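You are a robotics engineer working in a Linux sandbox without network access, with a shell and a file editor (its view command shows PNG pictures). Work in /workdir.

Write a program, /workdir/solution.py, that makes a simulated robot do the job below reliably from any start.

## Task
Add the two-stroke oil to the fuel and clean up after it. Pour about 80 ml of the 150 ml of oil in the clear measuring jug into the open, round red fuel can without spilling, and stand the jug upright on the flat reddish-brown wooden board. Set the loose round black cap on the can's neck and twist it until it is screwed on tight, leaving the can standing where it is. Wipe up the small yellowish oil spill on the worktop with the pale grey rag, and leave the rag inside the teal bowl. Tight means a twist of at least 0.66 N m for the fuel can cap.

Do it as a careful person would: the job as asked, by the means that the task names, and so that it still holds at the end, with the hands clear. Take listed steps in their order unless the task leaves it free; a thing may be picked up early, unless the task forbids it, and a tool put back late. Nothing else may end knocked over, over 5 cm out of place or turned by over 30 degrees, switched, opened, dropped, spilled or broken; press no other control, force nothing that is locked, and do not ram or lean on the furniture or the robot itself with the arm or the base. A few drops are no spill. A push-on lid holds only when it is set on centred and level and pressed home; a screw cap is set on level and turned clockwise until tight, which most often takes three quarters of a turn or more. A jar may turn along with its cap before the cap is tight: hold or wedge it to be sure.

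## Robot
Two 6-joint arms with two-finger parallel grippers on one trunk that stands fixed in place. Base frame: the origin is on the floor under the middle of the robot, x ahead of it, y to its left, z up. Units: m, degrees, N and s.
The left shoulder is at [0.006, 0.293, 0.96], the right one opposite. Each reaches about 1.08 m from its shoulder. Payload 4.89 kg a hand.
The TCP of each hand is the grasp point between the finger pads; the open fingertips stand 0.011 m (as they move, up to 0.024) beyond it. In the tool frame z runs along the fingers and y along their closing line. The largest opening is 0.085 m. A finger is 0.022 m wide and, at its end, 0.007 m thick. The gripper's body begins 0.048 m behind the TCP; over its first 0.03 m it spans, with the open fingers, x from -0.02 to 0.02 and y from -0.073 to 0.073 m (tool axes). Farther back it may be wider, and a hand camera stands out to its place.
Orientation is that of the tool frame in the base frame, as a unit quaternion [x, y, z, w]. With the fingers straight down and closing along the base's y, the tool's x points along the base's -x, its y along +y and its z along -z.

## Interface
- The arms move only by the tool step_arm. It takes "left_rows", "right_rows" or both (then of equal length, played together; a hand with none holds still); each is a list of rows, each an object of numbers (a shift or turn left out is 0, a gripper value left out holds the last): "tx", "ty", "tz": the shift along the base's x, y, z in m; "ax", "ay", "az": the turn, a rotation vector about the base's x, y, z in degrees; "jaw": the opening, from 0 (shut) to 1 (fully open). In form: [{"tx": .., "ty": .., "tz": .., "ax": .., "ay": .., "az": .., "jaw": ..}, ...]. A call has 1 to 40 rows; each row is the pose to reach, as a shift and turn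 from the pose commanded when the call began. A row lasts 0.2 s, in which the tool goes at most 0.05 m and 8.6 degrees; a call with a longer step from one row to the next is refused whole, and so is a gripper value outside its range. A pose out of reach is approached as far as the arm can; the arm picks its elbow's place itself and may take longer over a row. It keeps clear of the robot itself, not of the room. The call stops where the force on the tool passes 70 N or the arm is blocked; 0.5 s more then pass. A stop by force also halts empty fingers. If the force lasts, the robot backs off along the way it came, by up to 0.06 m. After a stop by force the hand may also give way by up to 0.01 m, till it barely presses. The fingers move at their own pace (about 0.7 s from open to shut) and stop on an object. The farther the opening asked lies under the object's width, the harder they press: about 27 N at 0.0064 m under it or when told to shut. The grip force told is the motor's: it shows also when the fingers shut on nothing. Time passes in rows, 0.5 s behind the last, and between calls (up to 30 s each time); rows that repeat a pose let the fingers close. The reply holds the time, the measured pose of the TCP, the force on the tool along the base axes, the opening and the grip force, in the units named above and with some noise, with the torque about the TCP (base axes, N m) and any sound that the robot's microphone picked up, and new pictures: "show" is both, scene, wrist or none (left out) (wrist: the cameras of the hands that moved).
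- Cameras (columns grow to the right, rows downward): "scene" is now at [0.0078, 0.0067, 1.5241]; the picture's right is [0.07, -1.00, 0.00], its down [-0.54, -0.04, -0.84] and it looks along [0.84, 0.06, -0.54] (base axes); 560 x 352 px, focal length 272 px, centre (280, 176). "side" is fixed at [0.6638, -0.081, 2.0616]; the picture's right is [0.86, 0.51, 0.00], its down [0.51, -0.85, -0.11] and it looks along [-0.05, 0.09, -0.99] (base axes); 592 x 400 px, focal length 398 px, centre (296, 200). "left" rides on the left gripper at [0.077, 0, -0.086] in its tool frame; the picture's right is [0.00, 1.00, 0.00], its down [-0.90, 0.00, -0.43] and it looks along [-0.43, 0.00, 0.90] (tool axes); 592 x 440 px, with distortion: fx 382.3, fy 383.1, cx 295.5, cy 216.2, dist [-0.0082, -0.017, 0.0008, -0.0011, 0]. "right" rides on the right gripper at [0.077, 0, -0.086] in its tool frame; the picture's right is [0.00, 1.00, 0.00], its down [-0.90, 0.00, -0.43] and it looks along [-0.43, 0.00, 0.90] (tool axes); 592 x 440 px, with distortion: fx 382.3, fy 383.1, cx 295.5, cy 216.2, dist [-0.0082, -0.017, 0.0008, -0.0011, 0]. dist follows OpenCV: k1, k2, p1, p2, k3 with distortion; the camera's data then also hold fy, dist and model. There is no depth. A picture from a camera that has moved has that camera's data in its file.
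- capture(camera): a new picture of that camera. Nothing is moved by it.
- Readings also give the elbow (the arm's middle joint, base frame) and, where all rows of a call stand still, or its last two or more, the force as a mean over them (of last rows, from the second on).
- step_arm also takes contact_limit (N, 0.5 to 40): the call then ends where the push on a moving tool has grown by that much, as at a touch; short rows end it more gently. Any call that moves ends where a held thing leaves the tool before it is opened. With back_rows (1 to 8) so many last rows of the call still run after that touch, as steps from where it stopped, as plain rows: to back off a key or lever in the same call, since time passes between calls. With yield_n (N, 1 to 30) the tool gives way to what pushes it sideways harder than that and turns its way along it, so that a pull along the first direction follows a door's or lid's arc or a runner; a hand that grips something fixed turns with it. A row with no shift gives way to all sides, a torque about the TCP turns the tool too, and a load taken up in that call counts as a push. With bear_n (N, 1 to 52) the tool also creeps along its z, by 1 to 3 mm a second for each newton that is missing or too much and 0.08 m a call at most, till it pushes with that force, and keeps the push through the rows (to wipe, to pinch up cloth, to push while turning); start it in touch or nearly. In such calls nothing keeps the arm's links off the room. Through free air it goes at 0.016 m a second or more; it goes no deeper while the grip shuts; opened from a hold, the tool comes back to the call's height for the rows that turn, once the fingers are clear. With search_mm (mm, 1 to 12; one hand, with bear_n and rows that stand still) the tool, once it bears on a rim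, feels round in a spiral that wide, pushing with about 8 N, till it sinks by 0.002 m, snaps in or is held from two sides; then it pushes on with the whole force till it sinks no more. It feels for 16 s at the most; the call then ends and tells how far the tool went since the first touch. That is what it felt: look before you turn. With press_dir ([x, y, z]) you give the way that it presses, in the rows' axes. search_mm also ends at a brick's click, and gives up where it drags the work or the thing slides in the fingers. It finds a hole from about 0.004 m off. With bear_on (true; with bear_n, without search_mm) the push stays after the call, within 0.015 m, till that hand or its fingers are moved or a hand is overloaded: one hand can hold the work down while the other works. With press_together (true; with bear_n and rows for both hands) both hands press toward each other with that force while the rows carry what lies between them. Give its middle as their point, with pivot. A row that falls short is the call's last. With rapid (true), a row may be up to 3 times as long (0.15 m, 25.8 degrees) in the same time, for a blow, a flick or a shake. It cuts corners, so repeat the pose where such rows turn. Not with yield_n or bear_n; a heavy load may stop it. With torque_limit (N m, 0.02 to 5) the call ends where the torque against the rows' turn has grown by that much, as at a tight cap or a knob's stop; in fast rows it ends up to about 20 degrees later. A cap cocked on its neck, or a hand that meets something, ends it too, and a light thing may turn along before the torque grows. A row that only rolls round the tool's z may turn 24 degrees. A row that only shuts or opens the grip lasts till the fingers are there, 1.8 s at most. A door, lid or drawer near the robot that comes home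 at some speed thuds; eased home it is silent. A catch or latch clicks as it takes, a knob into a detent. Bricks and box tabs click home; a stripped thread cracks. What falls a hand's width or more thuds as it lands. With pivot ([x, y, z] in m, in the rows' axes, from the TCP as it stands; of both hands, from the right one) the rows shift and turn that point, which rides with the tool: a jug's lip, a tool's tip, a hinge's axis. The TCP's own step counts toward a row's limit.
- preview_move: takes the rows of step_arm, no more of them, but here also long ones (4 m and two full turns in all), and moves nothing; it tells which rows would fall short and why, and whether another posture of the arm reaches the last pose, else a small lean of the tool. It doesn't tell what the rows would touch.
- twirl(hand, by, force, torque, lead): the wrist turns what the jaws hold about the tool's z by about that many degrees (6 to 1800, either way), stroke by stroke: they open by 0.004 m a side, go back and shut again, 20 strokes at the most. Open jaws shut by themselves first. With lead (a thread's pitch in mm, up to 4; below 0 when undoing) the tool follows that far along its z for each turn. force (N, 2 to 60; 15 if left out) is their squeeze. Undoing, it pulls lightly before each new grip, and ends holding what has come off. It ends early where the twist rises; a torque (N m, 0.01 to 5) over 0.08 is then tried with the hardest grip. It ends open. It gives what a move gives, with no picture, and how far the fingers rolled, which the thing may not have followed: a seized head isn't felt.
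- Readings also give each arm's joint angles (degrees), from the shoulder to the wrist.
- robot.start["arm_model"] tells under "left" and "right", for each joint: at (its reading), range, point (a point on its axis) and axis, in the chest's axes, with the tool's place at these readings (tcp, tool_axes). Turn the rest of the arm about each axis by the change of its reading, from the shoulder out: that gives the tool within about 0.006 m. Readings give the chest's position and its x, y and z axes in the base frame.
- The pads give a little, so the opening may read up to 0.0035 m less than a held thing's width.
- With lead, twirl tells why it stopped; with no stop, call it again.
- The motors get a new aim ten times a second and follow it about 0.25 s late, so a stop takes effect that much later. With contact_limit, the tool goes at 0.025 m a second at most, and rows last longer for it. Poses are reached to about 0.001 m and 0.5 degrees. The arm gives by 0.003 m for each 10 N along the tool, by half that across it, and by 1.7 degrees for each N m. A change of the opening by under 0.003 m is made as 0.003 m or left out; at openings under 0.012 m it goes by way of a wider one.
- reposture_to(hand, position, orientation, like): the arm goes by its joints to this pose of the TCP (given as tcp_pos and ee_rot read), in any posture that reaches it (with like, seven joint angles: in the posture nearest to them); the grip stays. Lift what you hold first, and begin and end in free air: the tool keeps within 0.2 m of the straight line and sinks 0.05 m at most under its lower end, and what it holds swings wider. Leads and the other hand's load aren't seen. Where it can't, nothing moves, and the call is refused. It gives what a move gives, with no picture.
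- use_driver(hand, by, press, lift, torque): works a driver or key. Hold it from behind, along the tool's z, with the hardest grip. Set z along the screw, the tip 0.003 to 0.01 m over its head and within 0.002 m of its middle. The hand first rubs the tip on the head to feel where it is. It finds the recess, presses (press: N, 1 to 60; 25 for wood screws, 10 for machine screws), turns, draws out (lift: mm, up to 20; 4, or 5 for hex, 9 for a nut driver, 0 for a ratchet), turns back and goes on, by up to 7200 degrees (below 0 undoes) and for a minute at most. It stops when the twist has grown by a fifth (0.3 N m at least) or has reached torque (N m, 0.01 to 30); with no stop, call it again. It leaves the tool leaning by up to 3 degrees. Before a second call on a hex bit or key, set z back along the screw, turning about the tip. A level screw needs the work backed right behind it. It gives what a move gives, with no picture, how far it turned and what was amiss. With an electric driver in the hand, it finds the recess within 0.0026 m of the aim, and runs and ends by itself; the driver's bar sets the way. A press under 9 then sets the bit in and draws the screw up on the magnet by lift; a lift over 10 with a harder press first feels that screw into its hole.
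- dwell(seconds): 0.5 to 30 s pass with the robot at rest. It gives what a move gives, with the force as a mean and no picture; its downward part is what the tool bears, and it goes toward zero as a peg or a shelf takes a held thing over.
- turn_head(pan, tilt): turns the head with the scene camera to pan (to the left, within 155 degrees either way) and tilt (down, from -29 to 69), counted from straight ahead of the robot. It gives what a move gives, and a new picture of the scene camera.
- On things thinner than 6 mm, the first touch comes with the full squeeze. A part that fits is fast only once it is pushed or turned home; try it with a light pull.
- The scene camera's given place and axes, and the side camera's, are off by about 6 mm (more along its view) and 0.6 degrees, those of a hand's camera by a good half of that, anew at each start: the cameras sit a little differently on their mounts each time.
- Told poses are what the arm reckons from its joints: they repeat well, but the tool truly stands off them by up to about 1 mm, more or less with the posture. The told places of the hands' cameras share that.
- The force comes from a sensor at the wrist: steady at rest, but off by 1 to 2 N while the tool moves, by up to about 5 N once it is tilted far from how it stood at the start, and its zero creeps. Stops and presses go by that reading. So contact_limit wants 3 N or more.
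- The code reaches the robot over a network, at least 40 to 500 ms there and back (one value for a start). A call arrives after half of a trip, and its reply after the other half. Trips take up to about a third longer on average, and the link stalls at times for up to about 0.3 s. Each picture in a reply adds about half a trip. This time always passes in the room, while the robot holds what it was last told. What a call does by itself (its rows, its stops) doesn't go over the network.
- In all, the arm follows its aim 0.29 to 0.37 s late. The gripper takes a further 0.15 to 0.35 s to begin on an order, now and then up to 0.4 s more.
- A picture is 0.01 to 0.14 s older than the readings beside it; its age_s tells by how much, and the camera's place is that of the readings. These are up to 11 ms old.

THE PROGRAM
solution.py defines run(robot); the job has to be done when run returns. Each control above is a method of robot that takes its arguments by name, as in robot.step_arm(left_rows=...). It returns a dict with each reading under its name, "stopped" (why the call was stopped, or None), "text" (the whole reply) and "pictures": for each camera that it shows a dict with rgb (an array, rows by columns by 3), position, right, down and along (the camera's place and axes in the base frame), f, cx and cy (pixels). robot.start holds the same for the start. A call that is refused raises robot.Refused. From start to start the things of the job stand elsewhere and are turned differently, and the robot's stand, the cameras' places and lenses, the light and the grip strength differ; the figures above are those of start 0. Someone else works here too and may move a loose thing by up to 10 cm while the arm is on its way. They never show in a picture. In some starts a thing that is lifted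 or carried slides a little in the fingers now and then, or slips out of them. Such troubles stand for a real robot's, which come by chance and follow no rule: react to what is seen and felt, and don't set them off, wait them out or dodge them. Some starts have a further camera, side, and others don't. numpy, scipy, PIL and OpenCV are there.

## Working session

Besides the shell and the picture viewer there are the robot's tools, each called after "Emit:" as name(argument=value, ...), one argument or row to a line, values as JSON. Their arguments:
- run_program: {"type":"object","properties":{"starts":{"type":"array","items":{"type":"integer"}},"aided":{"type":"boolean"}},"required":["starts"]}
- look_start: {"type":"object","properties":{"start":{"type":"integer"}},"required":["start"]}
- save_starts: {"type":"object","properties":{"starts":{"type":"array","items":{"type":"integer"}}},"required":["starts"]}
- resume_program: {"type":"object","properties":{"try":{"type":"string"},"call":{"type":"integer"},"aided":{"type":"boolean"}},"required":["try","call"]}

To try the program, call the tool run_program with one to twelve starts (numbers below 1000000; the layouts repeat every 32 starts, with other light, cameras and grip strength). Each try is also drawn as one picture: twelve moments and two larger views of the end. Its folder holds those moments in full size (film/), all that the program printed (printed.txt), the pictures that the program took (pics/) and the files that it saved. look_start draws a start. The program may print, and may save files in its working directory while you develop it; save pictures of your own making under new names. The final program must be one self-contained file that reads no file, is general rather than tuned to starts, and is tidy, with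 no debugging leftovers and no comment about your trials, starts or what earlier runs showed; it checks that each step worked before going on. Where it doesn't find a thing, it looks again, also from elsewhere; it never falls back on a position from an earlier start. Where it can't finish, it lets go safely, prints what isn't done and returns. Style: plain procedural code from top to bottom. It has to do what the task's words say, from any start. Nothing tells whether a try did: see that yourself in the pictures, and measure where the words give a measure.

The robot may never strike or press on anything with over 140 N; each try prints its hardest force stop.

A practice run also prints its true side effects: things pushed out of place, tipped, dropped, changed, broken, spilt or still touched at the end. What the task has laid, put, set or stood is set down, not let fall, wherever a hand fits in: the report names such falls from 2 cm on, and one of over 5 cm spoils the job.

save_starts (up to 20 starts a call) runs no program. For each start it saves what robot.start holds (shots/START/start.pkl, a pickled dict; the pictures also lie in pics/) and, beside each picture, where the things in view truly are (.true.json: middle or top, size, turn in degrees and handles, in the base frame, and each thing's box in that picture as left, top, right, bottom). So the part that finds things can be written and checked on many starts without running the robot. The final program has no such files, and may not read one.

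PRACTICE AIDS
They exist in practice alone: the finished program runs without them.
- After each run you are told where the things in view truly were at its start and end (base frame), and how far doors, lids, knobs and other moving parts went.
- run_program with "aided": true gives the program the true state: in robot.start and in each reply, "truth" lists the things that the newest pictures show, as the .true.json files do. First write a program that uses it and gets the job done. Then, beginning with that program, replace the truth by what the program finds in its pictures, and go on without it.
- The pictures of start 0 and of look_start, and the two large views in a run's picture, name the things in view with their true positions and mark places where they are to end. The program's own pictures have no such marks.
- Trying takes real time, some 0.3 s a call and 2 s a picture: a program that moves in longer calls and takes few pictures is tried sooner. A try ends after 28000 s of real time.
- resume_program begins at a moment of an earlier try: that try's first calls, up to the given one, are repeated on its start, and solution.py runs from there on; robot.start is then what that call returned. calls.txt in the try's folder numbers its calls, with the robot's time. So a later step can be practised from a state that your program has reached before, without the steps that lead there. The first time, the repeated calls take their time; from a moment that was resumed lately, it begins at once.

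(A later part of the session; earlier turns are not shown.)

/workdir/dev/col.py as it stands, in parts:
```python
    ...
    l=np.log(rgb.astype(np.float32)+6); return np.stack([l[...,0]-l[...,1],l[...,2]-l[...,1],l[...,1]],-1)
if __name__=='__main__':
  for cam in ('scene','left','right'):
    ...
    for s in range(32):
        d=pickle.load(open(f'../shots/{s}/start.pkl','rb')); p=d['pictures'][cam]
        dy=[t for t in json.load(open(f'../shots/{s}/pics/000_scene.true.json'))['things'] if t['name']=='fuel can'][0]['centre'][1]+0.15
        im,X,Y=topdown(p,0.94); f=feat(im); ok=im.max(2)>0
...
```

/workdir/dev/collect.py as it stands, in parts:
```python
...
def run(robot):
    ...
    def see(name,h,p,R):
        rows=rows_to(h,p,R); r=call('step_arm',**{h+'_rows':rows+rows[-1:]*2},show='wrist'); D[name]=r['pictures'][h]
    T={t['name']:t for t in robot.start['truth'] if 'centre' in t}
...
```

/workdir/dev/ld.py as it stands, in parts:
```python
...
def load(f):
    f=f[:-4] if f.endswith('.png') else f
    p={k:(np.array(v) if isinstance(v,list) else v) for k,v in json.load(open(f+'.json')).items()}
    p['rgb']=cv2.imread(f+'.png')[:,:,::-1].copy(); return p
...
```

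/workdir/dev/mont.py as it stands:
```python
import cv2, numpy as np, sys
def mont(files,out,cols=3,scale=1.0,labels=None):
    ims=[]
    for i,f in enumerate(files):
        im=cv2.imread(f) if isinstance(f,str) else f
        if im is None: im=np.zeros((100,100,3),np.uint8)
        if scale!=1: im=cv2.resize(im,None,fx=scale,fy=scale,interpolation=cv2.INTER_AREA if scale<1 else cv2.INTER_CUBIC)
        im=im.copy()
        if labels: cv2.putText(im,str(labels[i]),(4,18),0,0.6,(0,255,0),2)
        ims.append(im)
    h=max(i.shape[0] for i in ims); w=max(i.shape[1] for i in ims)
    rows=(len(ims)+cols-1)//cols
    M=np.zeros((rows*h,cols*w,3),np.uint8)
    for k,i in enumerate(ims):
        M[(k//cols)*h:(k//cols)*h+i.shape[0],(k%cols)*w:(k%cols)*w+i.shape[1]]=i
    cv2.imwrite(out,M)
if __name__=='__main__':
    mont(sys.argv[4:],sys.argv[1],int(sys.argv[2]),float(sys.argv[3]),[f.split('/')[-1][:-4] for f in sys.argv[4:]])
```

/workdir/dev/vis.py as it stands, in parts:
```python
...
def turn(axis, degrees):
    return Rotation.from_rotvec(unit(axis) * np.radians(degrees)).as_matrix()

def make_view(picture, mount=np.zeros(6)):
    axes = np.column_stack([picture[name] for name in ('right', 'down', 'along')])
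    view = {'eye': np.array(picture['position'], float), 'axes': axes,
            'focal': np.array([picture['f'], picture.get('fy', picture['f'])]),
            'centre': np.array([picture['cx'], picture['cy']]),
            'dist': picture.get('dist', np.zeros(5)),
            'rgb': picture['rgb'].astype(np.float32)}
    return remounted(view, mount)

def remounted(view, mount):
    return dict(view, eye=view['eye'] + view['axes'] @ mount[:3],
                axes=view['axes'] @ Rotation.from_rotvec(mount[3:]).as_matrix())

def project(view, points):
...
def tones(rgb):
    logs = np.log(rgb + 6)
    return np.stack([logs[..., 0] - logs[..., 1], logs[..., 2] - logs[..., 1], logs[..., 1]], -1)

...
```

Emit:
run_program(
  starts=[2,3,4,5,6,7,8,9,10,11],
  aided=true,
)

```text
start 2: the program ran to its end; ended at 53 s after 22 calls; force stops 0; side effects: none; picture: runs/012_start2/film.png
truly, at the start (base frame, m): measuring jug middle [0.54, 0.005, 1.012], turned -90.0 degrees; fuel can middle [0.57, -0.2, 1.04], turned -90.0 degrees; cedar plaque middle [0.77, -0.26, 0.949], turned -90.0 degrees; shop rag middle [0.747, 0.303, 0.944], its own corners [[0.68, 0.373, 0.941], [0.679, 0.366, 0.942], [0.679, 0.362, 0.944], [0.688, 0.367, 0.946]], 29% lying open; water pan top [0.8, 0.04, 0.944], turned -90.0 degrees
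truly, at the end (base frame, m): measuring jug middle [0.54, 0.005, 1.012], turned -90.0 degrees; fuel can middle [0.57, -0.2, 1.04], turned -90.0 degrees; cedar plaque middle [0.77, -0.26, 0.949], turned -90.0 degrees; shop rag middle [0.747, 0.303, 0.944], its own corners [[0.68, 0.373, 0.941], [0.679, 0.366, 0.942], [0.679, 0.362, 0.944], [0.688, 0.367, 0.946]], 29% lying open; water pan top [0.8, 0.04, 0.944], turned -90.0 degrees; fuel can cap middle [0.55, -0.38, 0.95], turned -90.0 degrees
truly, parts that move: drill chuck wheel turns from 0 (shut) to 360 (open) degrees: -0 at the start, -0 to -0 on the way, -0 at the end; drill trigger slides from 0 (shut) to 8 (open) mm: -0 at the start, -0 to -0 on the way, -0 at the end; pack release latch turns from 0 (shut) to 25 (open) degrees: -0 at the start, -0 to -0 on the way, -0 at the end

start 3: the program ran to its end; ended at 57 s after 22 calls; force stops 0; side effects: none; picture: runs/012_start3/film.png
truly, at the start (base frame, m): measuring jug middle [0.54, 0.155, 1.012], turned -90.0 degrees; fuel can middle [0.57, -0.05, 1.04], turned -90.0 degrees; cedar plaque middle [0.77, -0.11, 0.949], turned -90.0 degrees; shop rag middle [0.747, 0.453, 0.944], its own corners [[0.68, 0.523, 0.941], [0.678, 0.516, 0.942], [0.679, 0.512, 0.944], [0.688, 0.517, 0.946]], 29% lying open; water pan top [0.8, 0.19, 0.944], turned -90.0 degrees
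truly, at the end (base frame, m): measuring jug middle [0.54, 0.155, 1.012], turned -90.0 degrees; fuel can middle [0.57, -0.05, 1.04], turned -90.0 degrees; cedar plaque middle [0.77, -0.11, 0.949], turned -90.0 degrees; shop rag middle [0.747, 0.453, 0.944], its own corners [[0.68, 0.523, 0.941], [0.678, 0.516, 0.942], [0.679, 0.512, 0.944], [0.688, 0.517, 0.946]], 29% lying open; water pan top [0.8, 0.19, 0.944], turned -90.0 degrees
truly, parts that move: drill chuck wheel turns from 0 (shut) to 360 (open) degrees: -0 at the start, -0 to -0 on the way, -0 at the end; drill trigger slides from 0 (shut) to 8 (open) mm: -0 at the start, -0 to -0 on the way, -0 at the end; pack release latch turns from 0 (shut) to 25 (open) degrees: -0 at the start, -0 to -0 on the way, -0 at the end

start 4: the program ran to its end; ended at 62 s after 22 calls; force stops 0; side effects: none; picture: runs/012_start4/film.png
truly, at the start (base frame, m): measuring jug middle [0.54, 0.055, 1.012], turned -90.0 degrees; fuel can middle [0.57, -0.15, 1.04], turned -90.0 degrees; cedar plaque middle [0.77, -0.21, 0.949], turned -90.0 degrees; shop rag middle [0.747, 0.353, 0.944], its own corners [[0.68, 0.423, 0.941], [0.679, 0.416, 0.942], [0.679, 0.412, 0.944], [0.688, 0.417, 0.946]], 29% lying open; water pan top [0.8, 0.09, 0.944], turned -90.0 degrees
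truly, at the end (base frame, m): measuring jug middle [0.54, 0.055, 1.012], turned -90.0 degrees; fuel can middle [0.57, -0.15, 1.04], turned -90.0 degrees; cedar plaque middle [0.77, -0.21, 0.949], turned -90.0 degrees; shop rag middle [0.747, 0.353, 0.944], its own corners [[0.68, 0.423, 0.941], [0.679, 0.416, 0.942], [0.679, 0.412, 0.944], [0.688, 0.417, 0.946]], 29% lying open; water pan top [0.8, 0.09, 0.944], turned -90.0 degrees; fuel can cap middle [0.55, -0.33, 0.95], turned -90.0 degrees
truly, parts that move: drill chuck wheel turns from 0 (shut) to 360 (open) degrees: -0 at the start, -0 to -0 on the way, -0 at the end; drill trigger slides from 0 (shut) to 8 (open) mm: -0 at the start, -0 to -0 on the way, -0 at the end; pack release latch turns from 0 (shut) to 25 (open) degrees: -0 at the start, -0 to -0 on the way, -0 at the end

start 5: the program ran to its end; ended at 53 s after 22 calls; force stops 0; side effects: none; picture: runs/012_start5/film.png
truly, at the start (base frame, m): measuring jug middle [0.54, 0.055, 1.012], turned -90.0 degrees; fuel can middle [0.57, -0.15, 1.04], turned -90.0 degrees; cedar plaque middle [0.77, -0.21, 0.949], turned -90.0 degrees; shop rag middle [0.747, 0.353, 0.944], its own corners [[0.68, 0.423, 0.941], [0.678, 0.416, 0.942], [0.679, 0.412, 0.944], [0.688, 0.417, 0.946]], 29% lying open; water pan top [0.8, 0.09, 0.944], turned -90.0 degrees
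truly, at the end (base frame, m): measuring jug middle [0.54, 0.055, 1.012], turned -90.0 degrees; fuel can middle [0.57, -0.15, 1.04], turned -90.0 degrees; cedar plaque middle [0.77, -0.21, 0.949], turned -90.0 degrees; shop rag middle [0.747, 0.353, 0.944], its own corners [[0.68, 0.423, 0.941], [0.678, 0.416, 0.942], [0.679, 0.412, 0.944], [0.688, 0.417, 0.946]], 29% lying open; water pan top [0.8, 0.09, 0.944], turned -90.0 degrees; fuel can cap middle [0.55, -0.33, 0.95], turned -90.0 degrees
truly, parts that move: drill chuck wheel turns from 0 (shut) to 360 (open) degrees: -0 at the start, -0 to -0 on the way, -0 at the end; drill trigger slides from 0 (shut) to 8 (open) mm: -0 at the start, -0 to -0 on the way, -0 at the end; pack release latch turns from 0 (shut) to 25 (open) degrees: -0 at the start, -0 to -0 on the way, -0 at the end

start 6: the program ran to its end; ended at 55 s after 22 calls; force stops 0; side effects: none; picture: runs/012_start6/film.png
truly, at the start (base frame, m): measuring jug middle [0.54, 0.105, 1.012], turned -90.0 degrees; fuel can middle [0.57, -0.1, 1.04], turned -90.0 degrees; cedar plaque middle [0.77, -0.16, 0.949], turned -90.0 degrees; shop rag middle [0.747, 0.403, 0.944], its own corners [[0.68, 0.473, 0.941], [0.679, 0.466, 0.942], [0.679, 0.462, 0.944], [0.688, 0.467, 0.946]], 29% lying open; water pan top [0.8, 0.14, 0.944], turned -90.0 degrees
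truly, at the end (base frame, m): measuring jug middle [0.54, 0.105, 1.012], turned -90.0 degrees; fuel can middle [0.57, -0.1, 1.04], turned -90.0 degrees; cedar plaque middle [0.77, -0.16, 0.949], turned -90.0 degrees; shop rag middle [0.747, 0.403, 0.944], its own corners [[0.68, 0.473, 0.941], [0.679, 0.466, 0.942], [0.679, 0.462, 0.944], [0.688, 0.467, 0.946]], 29% lying open; water pan top [0.8, 0.14, 0.944], turned -90.0 degrees
truly, parts that move: drill chuck wheel turns from 0 (shut) to 360 (open) degrees: -0 at the start, -0 to -0 on the way, -0 at the end; pack release latch turns from 0 (shut) to 25 (open) degrees: -0 at the start, -0 to -0 on the way, -0 at the end

start 7: the program ran to its end; ended at 62 s after 22 calls; force stops 0; side effects: none; picture: runs/012_start7/film.png
truly, at the start (base frame, m): measuring jug middle [0.54, 0.055, 1.012], turned -90.0 degrees; fuel can middle [0.57, -0.15, 1.04], turned -90.0 degrees; cedar plaque middle [0.77, -0.21, 0.949], turned -90.0 degrees; shop rag middle [0.747, 0.353, 0.944], its own corners [[0.68, 0.423, 0.941], [0.678, 0.416, 0.942], [0.679, 0.412, 0.944], [0.688, 0.417, 0.946]], 29% lying open; water pan top [0.8, 0.09, 0.944], turned -90.0 degrees
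truly, at the end (base frame, m): measuring jug middle [0.54, 0.055, 1.012], turned -90.0 degrees; fuel can middle [0.57, -0.15, 1.04], turned -90.0 degrees; cedar plaque middle [0.77, -0.21, 0.949], turned -90.0 degrees; shop rag middle [0.747, 0.353, 0.944], its own corners [[0.68, 0.423, 0.941], [0.678, 0.416, 0.942], [0.679, 0.412, 0.944], [0.688, 0.417, 0.946]], 29% lying open; water pan top [0.8, 0.09, 0.944], turned -90.0 degrees; fuel can cap middle [0.55, -0.33, 0.95], turned -90.0 degrees
truly, parts that move: drill chuck wheel turns from 0 (shut) to 360 (open) degrees: -0 at the start, -0 to -0 on the way, -0 at the end; drill trigger slides from 0 (shut) to 8 (open) mm: -0 at the start, -0 to -0 on the way, -0 at the end; pack release latch turns from 0 (shut) to 25 (open) degrees: -0 at the start, -0 to -0 on the way, -0 at the end

start 8: the program ran to its end; ended at 62 s after 22 calls; force stops 0; side effects: none; picture: runs/012_start8/film.png
truly, at the start (base frame, m): measuring jug middle [0.54, 0.055, 1.012], turned -90.0 degrees; fuel can middle [0.57, -0.15, 1.04], turned -90.0 degrees; cedar plaque middle [0.77, -0.21, 0.949], turned -90.0 degrees; shop rag middle [0.747, 0.353, 0.944], its own corners [[0.68, 0.423, 0.941], [0.679, 0.416, 0.942], [0.679, 0.412, 0.944], [0.688, 0.417, 0.946]], 29% lying open; water pan top [0.8, 0.09, 0.944], turned -90.0 degrees
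truly, at the end (base frame, m): measuring jug middle [0.54, 0.055, 1.012], turned -90.0 degrees; fuel can middle [0.57, -0.15, 1.04], turned -90.0 degrees; cedar plaque middle [0.77, -0.21, 0.949], turned -90.0 degrees; shop rag middle [0.747, 0.353, 0.944], its own corners [[0.68, 0.423, 0.941], [0.679, 0.416, 0.942], [0.679, 0.412, 0.944], [0.688, 0.417, 0.946]], 29% lying open; water pan top [0.8, 0.09, 0.944], turned -90.0 degrees; fuel can cap middle [0.55, -0.33, 0.95], turned -90.0 degrees
truly, parts that move: drill chuck wheel turns from 0 (shut) to 360 (open) degrees: -0 at the start, -0 to -0 on the way, -0 at the end; drill trigger slides from 0 (shut) to 8 (open) mm: -0 at the start, -0 to -0 on the way, -0 at the end; pack release latch turns from 0 (shut) to 25 (open) degrees: -0 at the start, -0 to -0 on the way, -0 at the end

start 9: the program ran to its end; ended at 58 s after 22 calls; force stops 0; side effects: none; picture: runs/012_start9/film.png
truly, at the start (base frame, m): measuring jug middle [0.54, 0.055, 1.012], turned -90.0 degrees; fuel can middle [0.57, -0.15, 1.04], turned -90.0 degrees; cedar plaque middle [0.77, -0.21, 0.949], turned -90.0 degrees; shop rag middle [0.747, 0.353, 0.944], its own corners [[0.68, 0.423, 0.941], [0.679, 0.416, 0.942], [0.679, 0.412, 0.944], [0.688, 0.417, 0.946]], 29% lying open; water pan top [0.8, 0.09, 0.944], turned -90.0 degrees
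truly, at the end (base frame, m): measuring jug middle [0.54, 0.055, 1.012], turned -90.0 degrees; fuel can middle [0.57, -0.15, 1.04], turned -90.0 degrees; cedar plaque middle [0.77, -0.21, 0.949], turned -90.0 degrees; shop rag middle [0.747, 0.353, 0.944], its own corners [[0.68, 0.423, 0.941], [0.679, 0.416, 0.942], [0.679, 0.412, 0.944], [0.688, 0.417, 0.946]], 29% lying open; water pan top [0.8, 0.09, 0.944], turned -90.0 degrees; fuel can cap middle [0.55, -0.33, 0.95], turned -90.0 degrees
truly, parts that move: drill chuck wheel turns from 0 (shut) to 360 (open) degrees: -0 at the start, -0 to -0 on the way, -0 at the end; drill trigger slides from 0 (shut) to 8 (open) mm: -0 at the start, -0 to -0 on the way, -0 at the end; pack release latch turns from 0 (shut) to 25 (open) degrees: -0 at the start, -0 to -0 on the way, -0 at the end

start 10: the program ran to its end; ended at 55 s after 22 calls; force stops 0; side effects: none; picture: runs/012_start10/film.png
truly, at the start (base frame, m): measuring jug middle [0.54, 0.105, 1.012], turned -90.0 degrees; fuel can middle [0.57, -0.1, 1.04], turned -90.0 degrees; cedar plaque middle [0.77, -0.16, 0.949], turned -90.0 degrees; shop rag middle [0.747, 0.403, 0.944], its own corners [[0.68, 0.473, 0.941], [0.679, 0.466, 0.942], [0.679, 0.462, 0.944], [0.688, 0.467, 0.946]], 29% lying open; water pan top [0.8, 0.14, 0.944], turned -90.0 degrees
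truly, at the end (base frame, m): measuring jug middle [0.54, 0.105, 1.012], turned -90.0 degrees; fuel can middle [0.57, -0.1, 1.04], turned -90.0 degrees; cedar plaque middle [0.77, -0.16, 0.949], turned -90.0 degrees; shop rag middle [0.747, 0.403, 0.944], its own corners [[0.68, 0.473, 0.941], [0.679, 0.466, 0.942], [0.679, 0.462, 0.944], [0.688, 0.467, 0.946]], 29% lying open; water pan top [0.8, 0.14, 0.944], turned -90.0 degrees
truly, parts that move: drill chuck wheel turns from 0 (shut) to 360 (open) degrees: -0 at the start, -0 to -0 on the way, -0 at the end; drill trigger slides from 0 (shut) to 8 (open) mm: -0 at the start, -0 to -0 on the way, -0 at the end; pack release latch turns from 0 (shut) to 25 (open) degrees: -0 at the start, -0 to -0 on the way, -0 at the end

start 11: the program ran to its end; ended at 52 s after 22 calls; force stops 0; side effects: none; picture: runs/012_start11/film.png
truly, at the start (base frame, m): measuring jug middle [0.54, 0.055, 1.012], turned -90.0 degrees; fuel can middle [0.57, -0.15, 1.04], turned -90.0 degrees; cedar plaque middle [0.77, -0.21, 0.949], turned -90.0 degrees; shop rag middle [0.747, 0.353, 0.944], its own corners [[0.68, 0.423, 0.941], [0.679, 0.416, 0.942], [0.679, 0.412, 0.944], [0.688, 0.417, 0.946]], 29% lying open; water pan top [0.8, 0.09, 0.944], turned -90.0 degrees
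truly, at the end (base frame, m): measuring jug middle [0.54, 0.055, 1.012], turned -90.0 degrees; fuel can middle [0.57, -0.15, 1.04], turned -90.0 degrees; cedar plaque middle [0.77, -0.21, 0.949], turned -90.0 degrees; shop rag middle [0.747, 0.353, 0.944], its own corners [[0.68, 0.423, 0.941], [0.679, 0.416, 0.942], [0.679, 0.412, 0.944], [0.688, 0.417, 0.946]], 29% lying open; water pan top [0.8, 0.09, 0.944], turned -90.0 degrees; fuel can cap middle [0.55, -0.33, 0.95], turned -90.0 degrees
truly, parts that move: drill chuck wheel turns from 0 (shut) to 360 (open) degrees: -0 at the start, -0 to -0 on the way, -0 at the end; drill trigger slides from 0 (shut) to 8 (open) mm: -0 at the start, -0 to -0 on the way, -0 at the end; pack release latch turns from 0 (shut) to 25 (open) degrees: -0 at the start, -0 to -0 on the way, -0 at the end
```

```bash
cd /workdir/dev; cat >> vis.py <<'EOF'

JUG_RIM, JUG_HEIGHT, JUG_SPOUT = 0.06, 0.145, 0.0117
JUG_BORE, JUG_FLARE = 0.0471, 0.077
CAN_BODY, CAN_SHOULDER, CAN_THROAT, CAN_NECK, CAN_HEIGHT = 0.0596, 0.13, 0.027, 0.18, 0.2
CAP_FLAT, CAP_HEIGHT = 0.033, 0.02
ANGLES = np.radians(np.arange(-180, 180, 3.0))
RING = np.column_stack([np.cos(ANGLES), np.sin(ANGLES), 0 * ANGLES])

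def sample(image, pixels, order=1):
    return map_coordinates(image, [pixels[..., 1], pixels[..., 0]], order=order, mode='nearest')

def channel(view, name):
    red, green, blue = np.moveaxis(view['rgb'], -1, 0)
    return {'light': np.log(green + 6), 'blue': blue / 100, 'red': red / 100, 'not red': (green - red) / 100}[name]

def jug_axes(jug):
    return Rotation.from_rotvec([jug[4], jug[5], 0]).as_matrix() @ turn(Z, np.degrees(jug[3]))

def jug_outline(jug):
    axes = jug_axes(jug)
    rim = RING * (JUG_RIM + JUG_SPOUT * np.exp(-(ANGLES / 0.312) ** 2))[:, None] + JUG_HEIGHT * Z
    rise = RING @ axes[2]
    heights = (jug[6] * axes[2, 2] - JUG_BORE * rise) / (axes[2, 2] + JUG_FLARE * rise)
    oil = RING * (JUG_BORE + JUG_FLARE * heights)[:, None] + heights[:, None] * Z
    return [(jug[:3] + rim @ axes.T, 'light'), (jug[:3] + oil @ axes.T, 'blue')]

def can_outline(can):
    return [(can[:3] + CAN_BODY * RING + CAN_SHOULDER * Z, 'not red'), (can[:3] + CAN_THROAT * RING + CAN_NECK * Z, 'red')]

def cap_outline(cap):
    radius = CAP_FLAT / np.cos((ANGLES + np.pi / 12) % (np.pi / 6) - np.pi / 12)
    return [(cap[:3] + (RING * radius[:, None]) @ turn(Z, np.degrees(cap[3])).T + CAP_HEIGHT * Z, 'red')]

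def trace(view, points, name, reach):
    pixels = project(view, points)
    along = np.roll(pixels, -1, 0) - np.roll(pixels, 1, 0)
    normals = np.column_stack([-along[:, 1], along[:, 0]]) / np.linalg.norm(along, axis=1, keepdims=True)
    offsets = np.arange(-reach - 3, reach + 3.01, 0.1)
    profiles = sample(channel(view, name), pixels[:, None] + offsets[:, None] * normals[:, None], 3)
    slopes = gaussian_filter1d(gaussian_filter1d(profiles, 0.6, axis=0, mode='wrap'), 6, axis=1, order=1)[:, 30:-30] * 10
    best = slopes.argmax(1)
    sound = (best > 0) & (best < slopes.shape[1] - 1) & (slopes.max(1) > 0.012)
    return pixels + offsets[30 + best, None] * normals, normals * sound[:, None]

def fit_outline(views, outline, guess, spread, reaches, mount_spread=1e-7):
    start = np.r_[guess, np.zeros(6)]
    spread = np.r_[spread, np.ones(6) * mount_spread]
    def misses(x, edges):
        curves = outline(x[:-6])
        return np.concatenate([((project(remounted(view, x[-6:]), points) - found) * normals).sum(1)
                               for view, traced in zip(views, edges) for (points, _), (found, normals) in zip(curves, traced)])
    x = start
    for reach in reaches:
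        edges = [[trace(remounted(view, x[-6:]), points, name, reach) for points, name in outline(x[:-6])] for view in views]
        scale = 0.15 * reach + 0.15
        def cost(steps):
            miss = misses(start + steps * spread, edges) / scale
            return np.r_[0.3 * np.sign(miss) * np.sqrt(np.log1p(miss ** 2)), steps]
        x = start + spread * least_squares(cost, (x - start) / spread, x_scale='jac', max_nfev=25).x
    sound = np.concatenate([normals.any(1) for traced in edges for _, normals in traced])
    miss = misses(x, edges)
    good = (sound & (np.abs(miss) < 0.8)).reshape(len(views), -1, len(ANGLES)).mean(2)
    return x[:-6], x[-6:], good, np.where(sound,miss,np.nan).reshape(len(views), -1, len(ANGLES))

def rim_contrast(view, centres, rim):
    light = cv2.GaussianBlur(channel(view, 'light'), (0, 0), 1.0)
    outward = rim / np.linalg.norm(rim, axis=-1, keepdims=True)
    a, b, c, d = (sample(light, project(view, centres + rim + step * outward)) for step in (0.001, -0.001, -0.002, -0.0036))
    return (np.clip(a - b, -0.1, 0.15) + np.clip(c - d, -0.1, 0.1)).mean(-1)

def guess_jug(view, oil, span):
    steps = np.arange(-span, span + 1e-6, 0.001)
    best = oil + 0.12 * Z
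    for _ in range(2):
        grid = np.stack(np.meshgrid(steps, steps, np.arange(-0.015, 0.0151, 0.003)), -1).reshape(-1, 3) + best
        best = grid[rim_contrast(view, grid[:, None], JUG_RIM * RING[::3]).argmax()]
        steps = np.arange(-2, 3) * 0.0005
    arc = np.linspace(-0.45, 0.45, 21)
    yaws = np.radians(np.arange(-180, 180, 1.0))
    radius = JUG_RIM + JUG_SPOUT * np.exp(-(arc / 0.312) ** 2)
    spouts = np.stack([radius * np.cos(yaws[:, None] + arc), radius * np.sin(yaws[:, None] + arc), 0 * (yaws[:, None] + arc)], -1)
    sc=rim_contrast(view, best, spouts)
    yaw = yaws[sc.argmax()]
    return best, yaw, sc.max(), np.max(sc[np.abs((yaws-yaw+np.pi)%(2*np.pi)-np.pi)>0.2])
EOF
cat > t4.py <<'EOF'
from vis import *
import pickle,time
np.set_printoptions(precision=2,suppress=True,linewidth=170)
MS=np.array([.003,.003,.005,.006,.006,.006])
M={}
for s in range(2,12):
    D=pickle.load(open(f'../runs/012_start{s}/D.pkl','rb')); J=np.array([.54,.069,.94])+D['dy']; C=np.array([.57,-.15,.94])+D['dy']
    t=time.process_time()
    V=[make_view(D['jug%d'%i]) for i in range(5)]
    rim,yaw,s1,s2=guess_jug(V[4],J+0.025*Z,0.012)
    x,_,g,_=fit_outline(V[4:],jug_outline,np.r_[rim-JUG_HEIGHT*Z,yaw,0,0,0.025],[.01,.01,.01,.1,.05,.05,.01],(8,1.5,1.5))
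    x1=x.copy(); x[4:6]=0
    x,m,g,miss=fit_outline(V,jug_outline,x,[.01,.01,.02,.1,1e-6,1e-6,.01],(20,8,3,1.5,1.5),MS)
    print(s,'L sc %.2f %.2f'%(s1,s2),'err',(x[:3]-J)*1e3,'yaw %.1f'%np.degrees(x[3]),'lev %.2f %.2f'%(x[6]*1e3,x1[6]*1e3),'mount',m[:3]*1e3,np.degrees(m[3:]),g.min(0),'%.1fs'%(time.process_time()-t))
    V=[make_view(D['can%d'%i]) for i in range(5)]
    x,mr,g,miss=fit_outline(V,can_outline,C,[.01,.01,.02],(20,8,3,2),MS)
    print('   R err',(x[:3]-C)*1e3,'mount',mr[:3]*1e3,np.degrees(mr[3:]),g.min(0),np.nanmedian(miss,(0,2)))
    M[s]=dict(left=m,right=mr)
pickle.dump(M,open('mounts.pkl','wb'))
EOF
python3 t4.py
```

```text
2 L sc 0.07 0.05 err [-0.81 -0.65 -0.27] yaw 89.9 lev 25.60 25.61 mount [ 0.3  -2.76  1.68] [0.12 0.09 0.03] [0.92 0.97] 1.2s
   R err [-0.68 -0.37 -0.67] mount [ 2.8   0.14 -1.73] [-0.81 -0.14 -0.04] [0.93 0.33] [ 0.1  -0.67]
3 L sc 0.09 0.05 err [-1.28  1.52  0.5 ] yaw 89.8 lev 25.10 25.13 mount [-2.42  0.95  5.89] [ 0.12 -0.03 -0.17] [0.88 0.97] 1.6s
   R err [-0.02  0.55  0.33] mount [-4.18  2.66  5.39] [ 0.37  0.3  -0.1 ] [0.65 0.31] [ 0.12 -0.8 ]
4 L sc 0.09 0.05 err [-0.1   1.85 -0.25] yaw 90.0 lev 25.39 25.39 mount [ 0.09 -0.37 -5.6 ] [ 0.11 -0.29  0.15] [0.89 0.96] 1.4s
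   R err [-0.2   0.33  0.59] mount [-0.37 -0.27  2.77] [ 0.67  0.01 -0.07] [0.94 0.38] [ 0.16 -0.85]
5 L sc 0.06 0.04 err [0.43 2.51 1.31] yaw 90.0 lev 25.78 25.66 mount [ 1.74 -2.52 -0.01] [0.07 0.22 0.02] [0.91 0.97] 1.4s
   R err [ 0.18  0.22 -0.08] mount [-0.46  1.89  5.94] [-0.66  0.2  -0.1 ] [0.87 0.33] [ 0.1  -0.63]
6 L sc 0.06 0.04 err [1.4  0.56 0.34] yaw 90.1 lev 25.61 25.65 mount [-3.76 -0.21 -5.32] [ 0.    0.   -0.08] [0.91 0.99] 1.3s
   R err [ 0.09 -0.18  0.6 ] mount [-0.66  0.24 -0.46] [0.02 0.28 0.17] [0.82 0.33] [ 0.14 -1.  ]
7 L sc 0.09 0.04 err [-0.43  2.39 -0.02] yaw 89.8 lev 25.75 25.76 mount [-0.27 -1.08 -4.17] [-0.07  0.06  0.32] [0.9  0.99] 1.3s
   R err [-0.27  0.96  0.6 ] mount [-2.79 -4.54  3.77] [-0.56 -0.04  0.14] [0.95 0.3 ] [ 0.09 -0.7 ]
8 L sc 0.10 0.04 err [ 0.04  2.62 -0.49] yaw 90.0 lev 25.74 25.77 mount [ 1.38 -3.   -0.28] [-0.13 -0.03 -0.07] [0.88 0.99] 1.4s
   R err [ 0.39  0.73 -1.52] mount [ 1.1  -1.5   6.33] [-0.64  0.14  0.22] [0.93 0.33] [ 0.09 -0.72]
9 L sc 0.08 0.05 err [ 0.57  0.83 -0.02] yaw 89.7 lev 25.75 25.77 mount [-1.36 -2.82  5.16] [-0.07 -0.22  0.06] [0.89 0.99] 1.5s
   R err [-0.01  0.22 -0.04] mount [-0.85  3.23  5.36] [ 0.48 -0.09  0.06] [0.93 0.33] [ 0.08 -0.56]
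10 L sc 0.11 0.04 err [-0.21  1.19  0.3 ] yaw 90.1 lev 25.74 25.72 mount [-1.52 -1.92 -0.23] [-0.24 -0.   -0.62] [0.93 0.99] 1.3s
   R err [ 0.78 -0.2  -1.2 ] mount [1.75 2.08 5.34] [-0.6  -0.16 -0.12] [0.86 0.32] [ 0.14 -0.91]
11 L sc 0.07 0.04 err [0.6  0.34 0.17] yaw 90.0 lev 25.06 25.02 mount [ 2.79  1.62 -0.65] [-0.14 -0.16  0.04] [0.86 0.96] 1.3s
   R err [-0.03 -0.93 -0.28] mount [-2.    3.15 -1.77] [ 0.55 -0.22 -0.26] [0.93 0.36] [ 0.09 -0.59]
```

```bash
cd /workdir/dev; cat > t5.py <<'EOF'
from vis import *
import pickle
from mont import mont
np.set_printoptions(precision=2,suppress=True,linewidth=200)
M=pickle.load(open('mounts.pkl','rb')); ims=[]
for s in (2,3,7,10):
    D=pickle.load(open(f'../runs/012_start{s}/D.pkl','rb')); C=np.array([.57,-.15,.94])+D['dy']
    v=make_view(D['can4'],M[s]['right'])
    rr=np.arange(0.023,0.04,0.001)
    P=[sample(v['rgb'][...,0],project(v,C+r*RING+0.18*Z)).mean() for r in rr]; print(s,np.round(P).astype(int))
    c=project(v,C+0.18*Z).astype(int); ims.append(v['rgb'][c[1]-110:c[1]+110,c[0]-110:c[0]+110,::-1].astype(np.uint8))
mont(ims,'m.png',4,1.5)
EOF
python3 t5.py
```

```text
2 [ 24  24  24  27  47  72  87  95 105 115 110 109 115 131 136 136 137]
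3 [ 27  27  27  28  39  61  82  89  95 104 121 144 149 141 139 138 138]
7 [ 36  35  35  39  61  79  97 113 123 133 142 147 159 166 169 168 168]
10 [ 31  31  31  31  45  81  97 101 109 121 130 138 144 150 149 150 150]
```

View /workdir/dev/m.png

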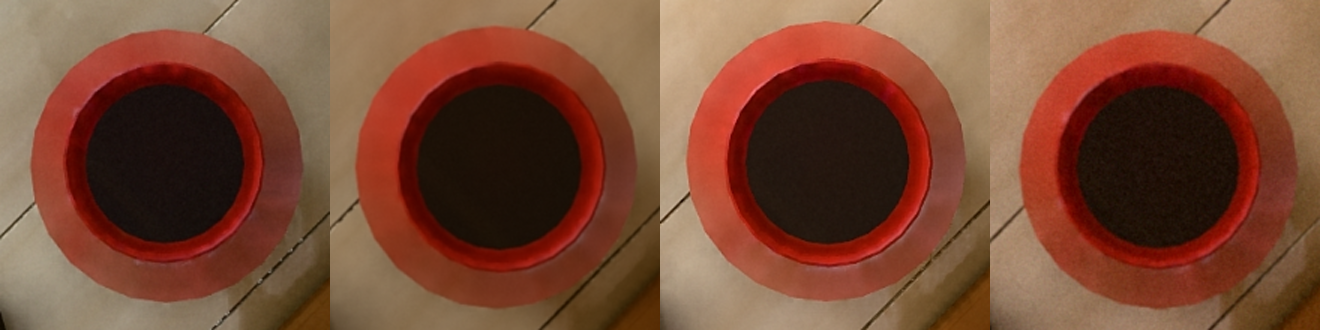

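```bash
cd /workdir/dev; python3 - <<'EOF'
s=open('vis.py').read()
s=s.replace("'not red': (green - red) / 100}","'not red': (green - red) / 100, 'redness': np.log((red + 6) / (green + 6)), 'warm': np.log((green + 6) / (blue + 6))}")
s=s.replace("CAN_NECK * Z, 'red')","CAN_NECK * Z, 'redness')")
a=s.index("    arc = np.linspace(-0.45")
s=s[:a]+'''    yaws = np.radians(np.arange(-180, 180, 1.0))
    arc = np.linspace(-0.36, 0.36, 25)
    ways = np.stack([np.cos(yaws[:, None] + arc), np.sin(yaws[:, None] + arc), 0 * (yaws[:, None] + arc)], -1)
    spout = rim_contrast(view, best, ways * (JUG_RIM + JUG_SPOUT * np.exp(-(arc / 0.312) ** 2))[:, None])
    sc = spout - rim_contrast(view, best, ways * JUG_RIM)
    yaw = yaws[sc.argmax()]
    return best, yaw, sc.max(), np.max(sc[np.abs((yaws-yaw+np.pi)%(2*np.pi)-np.pi)>0.4])
'''
open('vis.py','w').write(s)
s=open('t4.py').read().replace('.069,','.07,'); open('t4.py','w').write(s)
EOF
python3 t4.py
```

```text
2 L sc 0.06 -0.01 err [-0.81 -1.65 -0.27] yaw 89.9 lev 25.60 25.61 mount [ 0.3  -2.76  1.68] [0.12 0.09 0.03] [0.92 0.97] 1.1s
   R err [-0.65 -0.41 -0.45] mount [ 2.11  3.51 -1.69] [-0.09 -0.   -0.04] [0.93 0.81] [ 0.19 -0.31]
3 L sc 0.07 -0.04 err [-1.28  0.52  0.5 ] yaw 89.8 lev 25.10 25.13 mount [-2.42  0.95  5.89] [ 0.12 -0.03 -0.17] [0.88 0.97] 1.4s
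   R err [-0.03  0.52  0.37] mount [-3.87  0.34  5.64] [-0.15  0.22 -0.11] [0.62 0.45] [ 0.21 -0.51]
4 L sc 0.08 -0.04 err [-0.1   0.85 -0.25] yaw 90.0 lev 25.39 25.39 mount [ 0.09 -0.37 -5.6 ] [ 0.11 -0.29  0.15] [0.89 0.96] 1.2s
   R err [-0.25  0.36  0.44] mount [-0.02 -2.91  2.98] [ 0.11 -0.06 -0.06] [0.94 0.48] [ 0.15 -0.48]
5 L sc 0.06 -0.04 err [0.43 1.51 1.31] yaw 90.0 lev 25.78 25.66 mount [ 1.73 -2.52 -0.01] [0.07 0.22 0.02] [0.91 0.97] 1.3s
   R err [0.21 0.17 0.21] mount [1.01 4.78 5.89] [-0.02 -0.12 -0.13] [0.93 0.56] [ 0.2  -0.55]
6 L sc 0.05 -0.05 err [ 1.4  -0.44  0.34] yaw 90.1 lev 25.61 25.65 mount [-3.76 -0.21 -5.32] [ 0.    0.   -0.08] [0.91 0.99] 1.2s
   R err [-0.   -0.24  0.46] mount [ 1.6  -0.83 -0.42] [-0.21 -0.21  0.15] [0.93 0.54] [ 0.12 -0.39]
7 L sc 0.07 -0.04 err [-0.43  1.39 -0.02] yaw 89.8 lev 25.75 25.76 mount [-0.27 -1.08 -4.17] [-0.07  0.06  0.32] [0.9  0.99] 1.2s
   R err [-0.24  0.87  0.8 ] mount [-2.56 -1.21  3.84] [ 0.16 -0.09  0.14] [0.95 0.54] [ 0.2  -0.49]
8 L sc 0.09 -0.04 err [ 0.04  1.62 -0.49] yaw 90.0 lev 25.74 25.77 mount [ 1.38 -3.   -0.28] [-0.13 -0.03 -0.07] [0.88 0.99] 1.3s
   R err [ 0.39  0.72 -1.49] mount [0.95 1.31 6.37] [-0.02  0.17  0.2 ] [0.93 0.49] [ 0.12 -0.48]
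9 L sc 0.06 -0.01 err [ 0.57 -0.17 -0.02] yaw 89.7 lev 25.75 25.77 mount [-1.36 -2.82  5.16] [-0.07 -0.22  0.06] [0.89 0.99] 1.3s
   R err [-0.06  0.21  0.16] mount [-0.77 -0.04  5.51] [-0.23 -0.11  0.05] [0.94 0.72] [ 0.21 -0.38]
10 L sc 0.10 -0.05 err [-0.21  0.19  0.31] yaw 90.1 lev 25.75 25.73 mount [-1.52 -1.92 -0.24] [-0.24 -0.   -0.62] [0.93 0.98] 1.2s
   R err [ 0.69 -0.18 -1.39] mount [1.03 4.67 5.43] [-0.02 -0.02 -0.11] [0.92 0.57] [ 0.13 -0.35]
11 L sc 0.06 -0.03 err [ 0.6  -0.66  0.17] yaw 90.0 lev 25.06 25.02 mount [ 2.78  1.61 -0.65] [-0.14 -0.16  0.04] [0.86 0.96] 1.3s
   R err [-0.09 -0.89 -0.03] mount [-2.48 -0.23 -1.67] [-0.16 -0.13 -0.25] [0.93 0.67] [ 0.2  -0.41]
```

```bash
cd /workdir/dev; sed -i 's/0.0596, 0.13, 0.027, 0.18/0.0596, 0.13, 0.0272, 0.18/; s/np.abs(miss) < 0.8/np.abs(miss) < 1.2/' vis.py; cat >> vis.py <<'EOF'

TABLE=0.94
CELL = 0.002
LOOKS = {
    'jug': (0.02, 0.0085, 0.02, lambda r, b, g: (g < -0.2) & (g > -1.2) & (b < -0.07) & (r > -0.08) & (r < 0.17 - 0.05 * b)),
    'can': (0.1, 0.02, 0.02, lambda r, b, g: (r > 0.55) & (b > -0.45) & (g < -0.3)),
    'cap': (0.01, 0.0042, 0.02, lambda r, b, g: (g < -0.95) & (np.abs(r) < 0.55)),
    'board': (0.019, 0.039, 0.02, lambda r, b, g: (r > 0.2) & (r < 0.75) & (b < -0.3)),
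    'bowl': (0.045, 0.05, 0.02, lambda r, b, g: r < -0.6),
    'rag': (0.01, 0.019, 0.014, lambda r, b, g: (r < -0.035) & (r > -0.4) & (b > 0.08) & (g > -0.6)),
    'spill': (0.0, 0.003, 0.006, lambda r, b, g: (b < -0.15) & (r < 0.07) & (r > -0.2) & (g > -0.3)),
}

def plan_view(view, height):
    xs, ys = np.meshgrid(np.arange(0.3, 1.1, CELL), np.arange(-0.8, 0.8, CELL), indexing='ij')
    points = np.dstack([xs, ys, np.full(xs.shape, height)])
    u, v = np.moveaxis(project(view, points).astype(np.float32), -1, 0)
    rows, columns = view['rgb'].shape[:2]
    seen = (u > 0) & (u < columns - 1) & (v > 0) & (v < rows - 1)
    if view['on hand']:
        seen &= (v < 255) | (np.abs(u - view['centre'][0]) < 105)
    colour = tones(cv2.remap(cv2.GaussianBlur(view['rgb'], (0, 0), 1.0), u, v, cv2.INTER_LINEAR))
    wood = np.median(colour[seen], 0)
    for _ in range(3):
        wood = np.median(colour[seen & (np.abs(colour - wood) < [0.08, 0.1, 0.6]).all(-1)], 0)
    return points, colour - wood, seen

def patches(view, kind, dbg=None):
    height, area, finest, rule = LOOKS[kind]
    points, colour, seen = plan_view(view, TABLE + height)
    mask = (rule(*np.moveaxis(colour, -1, 0)) & seen).astype(np.uint8)
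    mask = cv2.morphologyEx(mask, cv2.MORPH_CLOSE, np.ones((3, 3)))
    brush = cv2.getStructuringElement(cv2.MORPH_ELLIPSE, (int(finest / CELL) | 1,) * 2)
    mask = cv2.morphologyEx(mask, cv2.MORPH_OPEN, brush)
    wood = (np.abs(colour) < [0.1, 0.15, 0.7]).all(-1)
    found = []
    for contour in cv2.findContours(mask, cv2.RETR_EXTERNAL, cv2.CHAIN_APPROX_NONE)[0]:
        inside = cv2.drawContours(np.zeros_like(mask), [contour], -1, 1, cv2.FILLED)
        border = cv2.dilate(inside, np.ones((15, 15))) > cv2.dilate(inside, np.ones((7, 7)))
        (column, row), sides, _ = cv2.minAreaRect(contour)
        size = inside.sum() * CELL ** 2
        found.append({'middle': points[0, 0] + CELL * np.array([row, column, 0]), 'cells': points[inside > 0], 'area': size,
                      'sides': np.sort(sides) * CELL, 'whole': seen[cv2.dilate(inside, np.ones((5, 5))) > 0].all(),
                      'wood': wood[border & seen].mean() if (border&seen).any() else 0, 'tone': np.median(colour[inside > 0], 0)})
        f=found[-1]
        f['doubt']=abs(np.log(size/area))+(1-f['wood'])
    return sorted(found,key=lambda f:f['doubt'])
EOF
sed -i "s/'rgb': picture\['rgb'\].astype(np.float32)}/'rgb': picture['rgb'].astype(np.float32), 'on hand': picture['rgb'].shape[0]==440}/" vis.py
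cat > t6.py <<'EOF'
from vis import *
import pickle,json,sys
np.set_printoptions(precision=2,suppress=True,linewidth=200)
TR=dict(jug=[.54,.07],can=[.57,-.15],cap=[.55,-.33],board=[.77,-.21],bowl=[.8,.09],rag=[.75,.35],spill=[.555,.35])
def ev(sets,kinds):
  for k in kinds:
    E=[];bad=[];other={}
    for name,p,dy,m in sets:
        F=patches(make_view(p,m),k); t=np.array(TR[k])+[0,dy]
        d=[np.linalg.norm(f['middle'][:2]-t) for f in F]
        i=int(np.argmin(d)) if d else None
        if i is None or d[i]>0.07: bad.append((name,'none')); i=-1
        else:
            f=F[i]; E.append(np.r_[(f['middle'][:2]-t)*1e3,f['area']*1e4,f['sides']*1e3,f['wood'],f['doubt'],f['tone']])
            if i>0: bad.append((name,i))
        for j,f in enumerate(F):
            if j!=i and f['doubt']<1.5: other.setdefault(tuple(np.round((f['middle'][:2]-[0,dy])/0.1).astype(int).tolist()),[]).append(np.r_[f['doubt'],f['area']*1e4,f['sides']*1e3,f['wood'],f['tone']])
    E=np.array(E); print(k,'bad',bad)
    if len(E): print('   min',E.min(0)); print('   max',E.max(0))
    for key,v in other.items():
        v=np.array(v); print('     other',key,len(v),v[v[:,0].argmin()])
if __name__=='__main__':
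  sets=[]
  for s in range(32):
    d=pickle.load(open(f'../shots/{s}/start.pkl','rb'))
    dy=[t for t in json.load(open(f'../shots/{s}/pics/000_scene.true.json'))['things'] if t['name']=='fuel can'][0]['centre'][1]+0.15
    sets.append((s,d['pictures']['scene'],dy,np.zeros(6)))
  for s in range(2,12):
    D=pickle.load(open(f'../runs/012_start{s}/D.pkl','rb'))
    sets+=[('a%d'%s,D['scene0'],D['dy'][1],np.zeros(6)),('b%d'%s,D['scene1'],D['dy'][1],np.zeros(6))]
  ev(sets,sys.argv[1:] or list(TR))
EOF
time python3 t6.py
```

```text
jug bad [(6, 1), (9, 1), (10, 1), (11, 4), (19, 1), (20, 3), (24, 3), (26, 1), (29, 1), ('b3', 1), ('a4', 1), ('a5', 1), ('a6', 1), ('b6', 1), ('a9', 1), ('b9', 1), ('a10', 1), ('a11', 3), ('b11', 3)]
   min [-18.   -30.4   27.52  42.28  79.35   0.87   0.     0.03  -0.25  -0.53]
   max [ 19.62  15.65  92.88 108.   110.     1.     1.26   0.07  -0.09  -0.41]
     other (10, -1) 43 [  0.26  84.92  96.   102.     0.74   0.13  -0.41  -0.3 ]
     other (7, 7) 36 [  0.01  86.24  88.43 138.85   1.     0.06  -0.16  -0.41]
     other (10, -2) 43 [  0.31  62.48  67.98 128.8    1.     0.11  -0.3   -0.45]
     other (11, 4) 8 [ 0.82 37.32 58.   74.    1.    0.1  -0.61 -0.49]
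     other (11, 3) 38 [ 0.53 50.   72.   80.    1.    0.07 -0.3  -0.43]
     other (8, 7) 16 [  0.    84.8   83.44 130.11   1.     0.05  -0.13  -0.41]
     other (9, -1) 25 [  0.61  82.84 101.17 131.28   0.41   0.06  -0.1   -0.37]
     other (7, -1) 23 [  0.64  87.56  81.12 191.76   0.39   0.05  -0.13  -0.49]
     other (3, -4) 9 [  1.23  27.16  27.91 120.21   0.91   0.14  -0.4   -0.59]
     other (7, 0) 15 [  0.62  82.4   78.47 174.08   0.41   0.03  -0.11  -0.42]
     other (9, 5) 37 [  0.83  43.44  48.4  122.56   0.84   0.04  -0.23  -0.52]
     other (10, 5) 4 [  0.7   50.16  64.56 106.7    0.83   0.02  -0.09  -0.34]
     other (8, 5) 1 [ 1.24 29.12 38.92 97.09  0.83  0.05 -0.24 -0.63]
     other (3, 7) 3 [  1.18  41.6   42.2  161.82   0.53   0.1   -0.28  -0.58]
     other (10, 6) 5 [  0.39  68.    68.   162.     0.84   0.02  -0.1   -0.34]
     other (8, 8) 4 [  0.75  42.56  48.82 114.49   0.94   0.    -0.08  -0.21]
     other (10, -3) 1 [  0.45  53.96  66.19 111.8    1.     0.09  -0.23  -0.41]
     other (3, 6) 4 [  1.34  35.52  35.16 166.48   0.53   0.11  -0.35  -0.54]
     other (9, -2) 4 [  0.66  81.56  84.88 139.09   0.39   0.05  -0.1   -0.37]
     other (8, -1) 1 [  1.48 191.84 144.2  354.18   0.34   0.05  -0.12  -0.45]
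     other (10, -9) 2 [  0.08  78.6   58.   160.     1.     0.18  -0.65  -0.66]
     other (3, -3) 3 [  1.19  29.8   24.5  134.28   0.86   0.1   -0.27  -0.4 ]
     other (7, -4) 1 [ 1.43 38.84 49.57 98.02  0.35  0.06 -0.12 -0.3 ]
can bad [(3, 1), (4, 1), (6, 1), (7, 1), (10, 1), (11, 'none'), (12, 1), (13, 1), (14, 1), (15, 1), (18, 1), (21, 1), (27, 1), (29, 'none'), (31, 1), ('a2', 1), ('b2', 1), ('a3', 1), ('b3', 1), ('a4', 1), ('b4', 1), ('a6', 1), ('b6', 1), ('a7', 1), ('b7', 1), ('a10', 1), ('b10', 1), ('a11', 'none')]
   min [ 13.91 -35.62  87.88  53.85 199.3    0.     0.9    1.24  -0.21  -1.35]
   max [ 66.03   8.83 227.32 117.61 289.88   0.23   1.82   1.45  -0.09  -1.13]
     other (8, 6) 33 [  1.   134.2  103.58 149.52   0.4    0.82   0.89  -1.82]
     other (6, -2) 3 [  0.82 209.56  97.83 276.59   0.22   1.3   -0.17  -1.22]
cap bad []
   min [-10.2  -17.    36.28  58.24  73.78   1.     0.     0.06  -0.15  -2.1 ]
   max [17.54 21.12 45.96 65.29 84.31  1.    0.15  0.32  0.35 -1.6 ]
     other (3, 6) 34 [  0.34  41.88  32.   136.     0.67   0.15  -0.3   -1.56]
     other (10, 7) 26 [ 0.48 42.68 76.   82.    0.54  0.44  0.64 -1.25]
     other (3, 5) 17 [  0.24  44.08  34.   156.     0.81   0.17  -0.26  -1.45]
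     other (9, 7) 6 [ 1.13 26.   39.78 80.52  0.35  0.42  0.48 -1.3 ]
     other (11, 7) 13 [  0.69  44.64  67.27 108.5    0.37   0.44   0.55  -1.33]
     other (7, -1) 1 [ 1.47 21.76 42.   58.    0.19  0.44 -1.14 -1.  ]
     other (3, 2) 27 [  1.17 119.    36.   330.     0.87   0.12  -0.39  -1.66]
     other (9, -1) 4 [ 1.21 23.76 40.95 71.11  0.36  0.39 -0.2  -1.11]
     other (9, 6) 3 [  1.03  22.2   25.96 100.18   0.61   0.36   0.2   -1.35]
     other (10, 6) 5 [ 1.2  19.68 38.26 71.5   0.56  0.36  0.32 -1.51]
     other (4, 6) 1 [  0.78  61.6   36.   240.     0.6    0.23  -0.24  -1.62]
     other (3, -1) 1 [  1.16  14.08  10.   122.     0.94   0.21  -0.34  -1.77]
     other (10, 5) 1 [ 1.43 14.72 29.94 59.13  0.62  0.3   0.28 -1.5 ]
     other (10, 8) 1 [  1.16  35.44  31.81 150.87   0.01   0.47   0.69  -1.22]
board bad [(0, 'none'), (1, 'none'), (2, 'none'), (4, 'none'), (5, 'none'), (6, 'none'), (7, 'none'), (8, 'none'), (9, 'none'), (10, 'none'), (11, 'none'), (12, 'none'), (13, 'none'), (14, 'none'), (15, 'none'), (16, 'none'), (17, 'none'), (18, 'none'), (19, 'none'), (20, 'none'), (21, 'none'), (22, 'none'), (23, 'none'), (24, 'none'), (25, 'none'), (26, 'none'), (27, 'none'), (28, 'none'), (29, 'none'), (30, 'none'), ('a2', 'none'), ('b2', 'none'), ('a4', 'none'), ('b4', 'none'), ('a5', 'none'), ('b5', 'none'), ('a6', 'none'), ('b6', 'none'), ('a7', 'none'), ('b7', 'none'), ('a8', 'none'), ('b8', 'none'), ('a9', 'none'), ('b9', 'none'), ('a10', 'none'), ('b10', 'none'), ('a11', 'none'), ('b11', 'none')]
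   min [-14.52 -68.   117.    76.   162.     0.59   1.13   0.39  -0.89  -0.71]
   max [ -7.   -54.   186.52 124.   167.1    0.63   1.61   0.39  -0.86  -0.68]
     other (8, -3) 11 [  1.31 154.76 100.66 166.93   0.62   0.39  -0.8   -0.7 ]
bowl bad []
   min [-18.6   -9.78 425.48 234.37 238.     0.41   0.43  -2.2    0.31  -0.57]
   max [ 40.52  17.99 543.2  254.04 283.58   0.59   0.69  -1.92   0.34  -0.44]
rag bad []
   min [-19.   -13.62 183.6  141.05 146.     1.     0.    -0.08   0.14  -0.09]
   max [ 31.    21.   212.72 156.   162.11   1.     0.11  -0.07   0.17  -0.  ]
     other (7, 1) 14 [  1.11  86.36 122.   176.     0.68  -0.07   0.11  -0.25]
spill bad []
   min [-20.59   6.82  28.96  50.    67.04   1.     0.     0.01  -0.4   -0.21]
   max [22.   40.   36.32 58.19 78.    1.    0.19  0.02 -0.29 -0.13]
     other (3, -2) 22 [  0.47  23.    13.95 215.98   0.79   0.06  -0.18  -0.11]
     other (3, -4) 2 [ 1.37 14.92 32.97 81.01  0.33  0.06 -0.17  0.01]
     other (3, 0) 2 [ 1.27 12.   46.69 53.59  0.65  0.06 -0.17 -0.02]
     other (3, -3) 1 [ 1.43  9.36 19.33 86.32  0.73  0.06 -0.17 -0.15]
     other (3, -1) 1 [ 1.37  9.76 12.   88.    0.75  0.06 -0.16 -0.11]
real	0m26.893s
user	0m24.189s
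sys	0m3.411s
```

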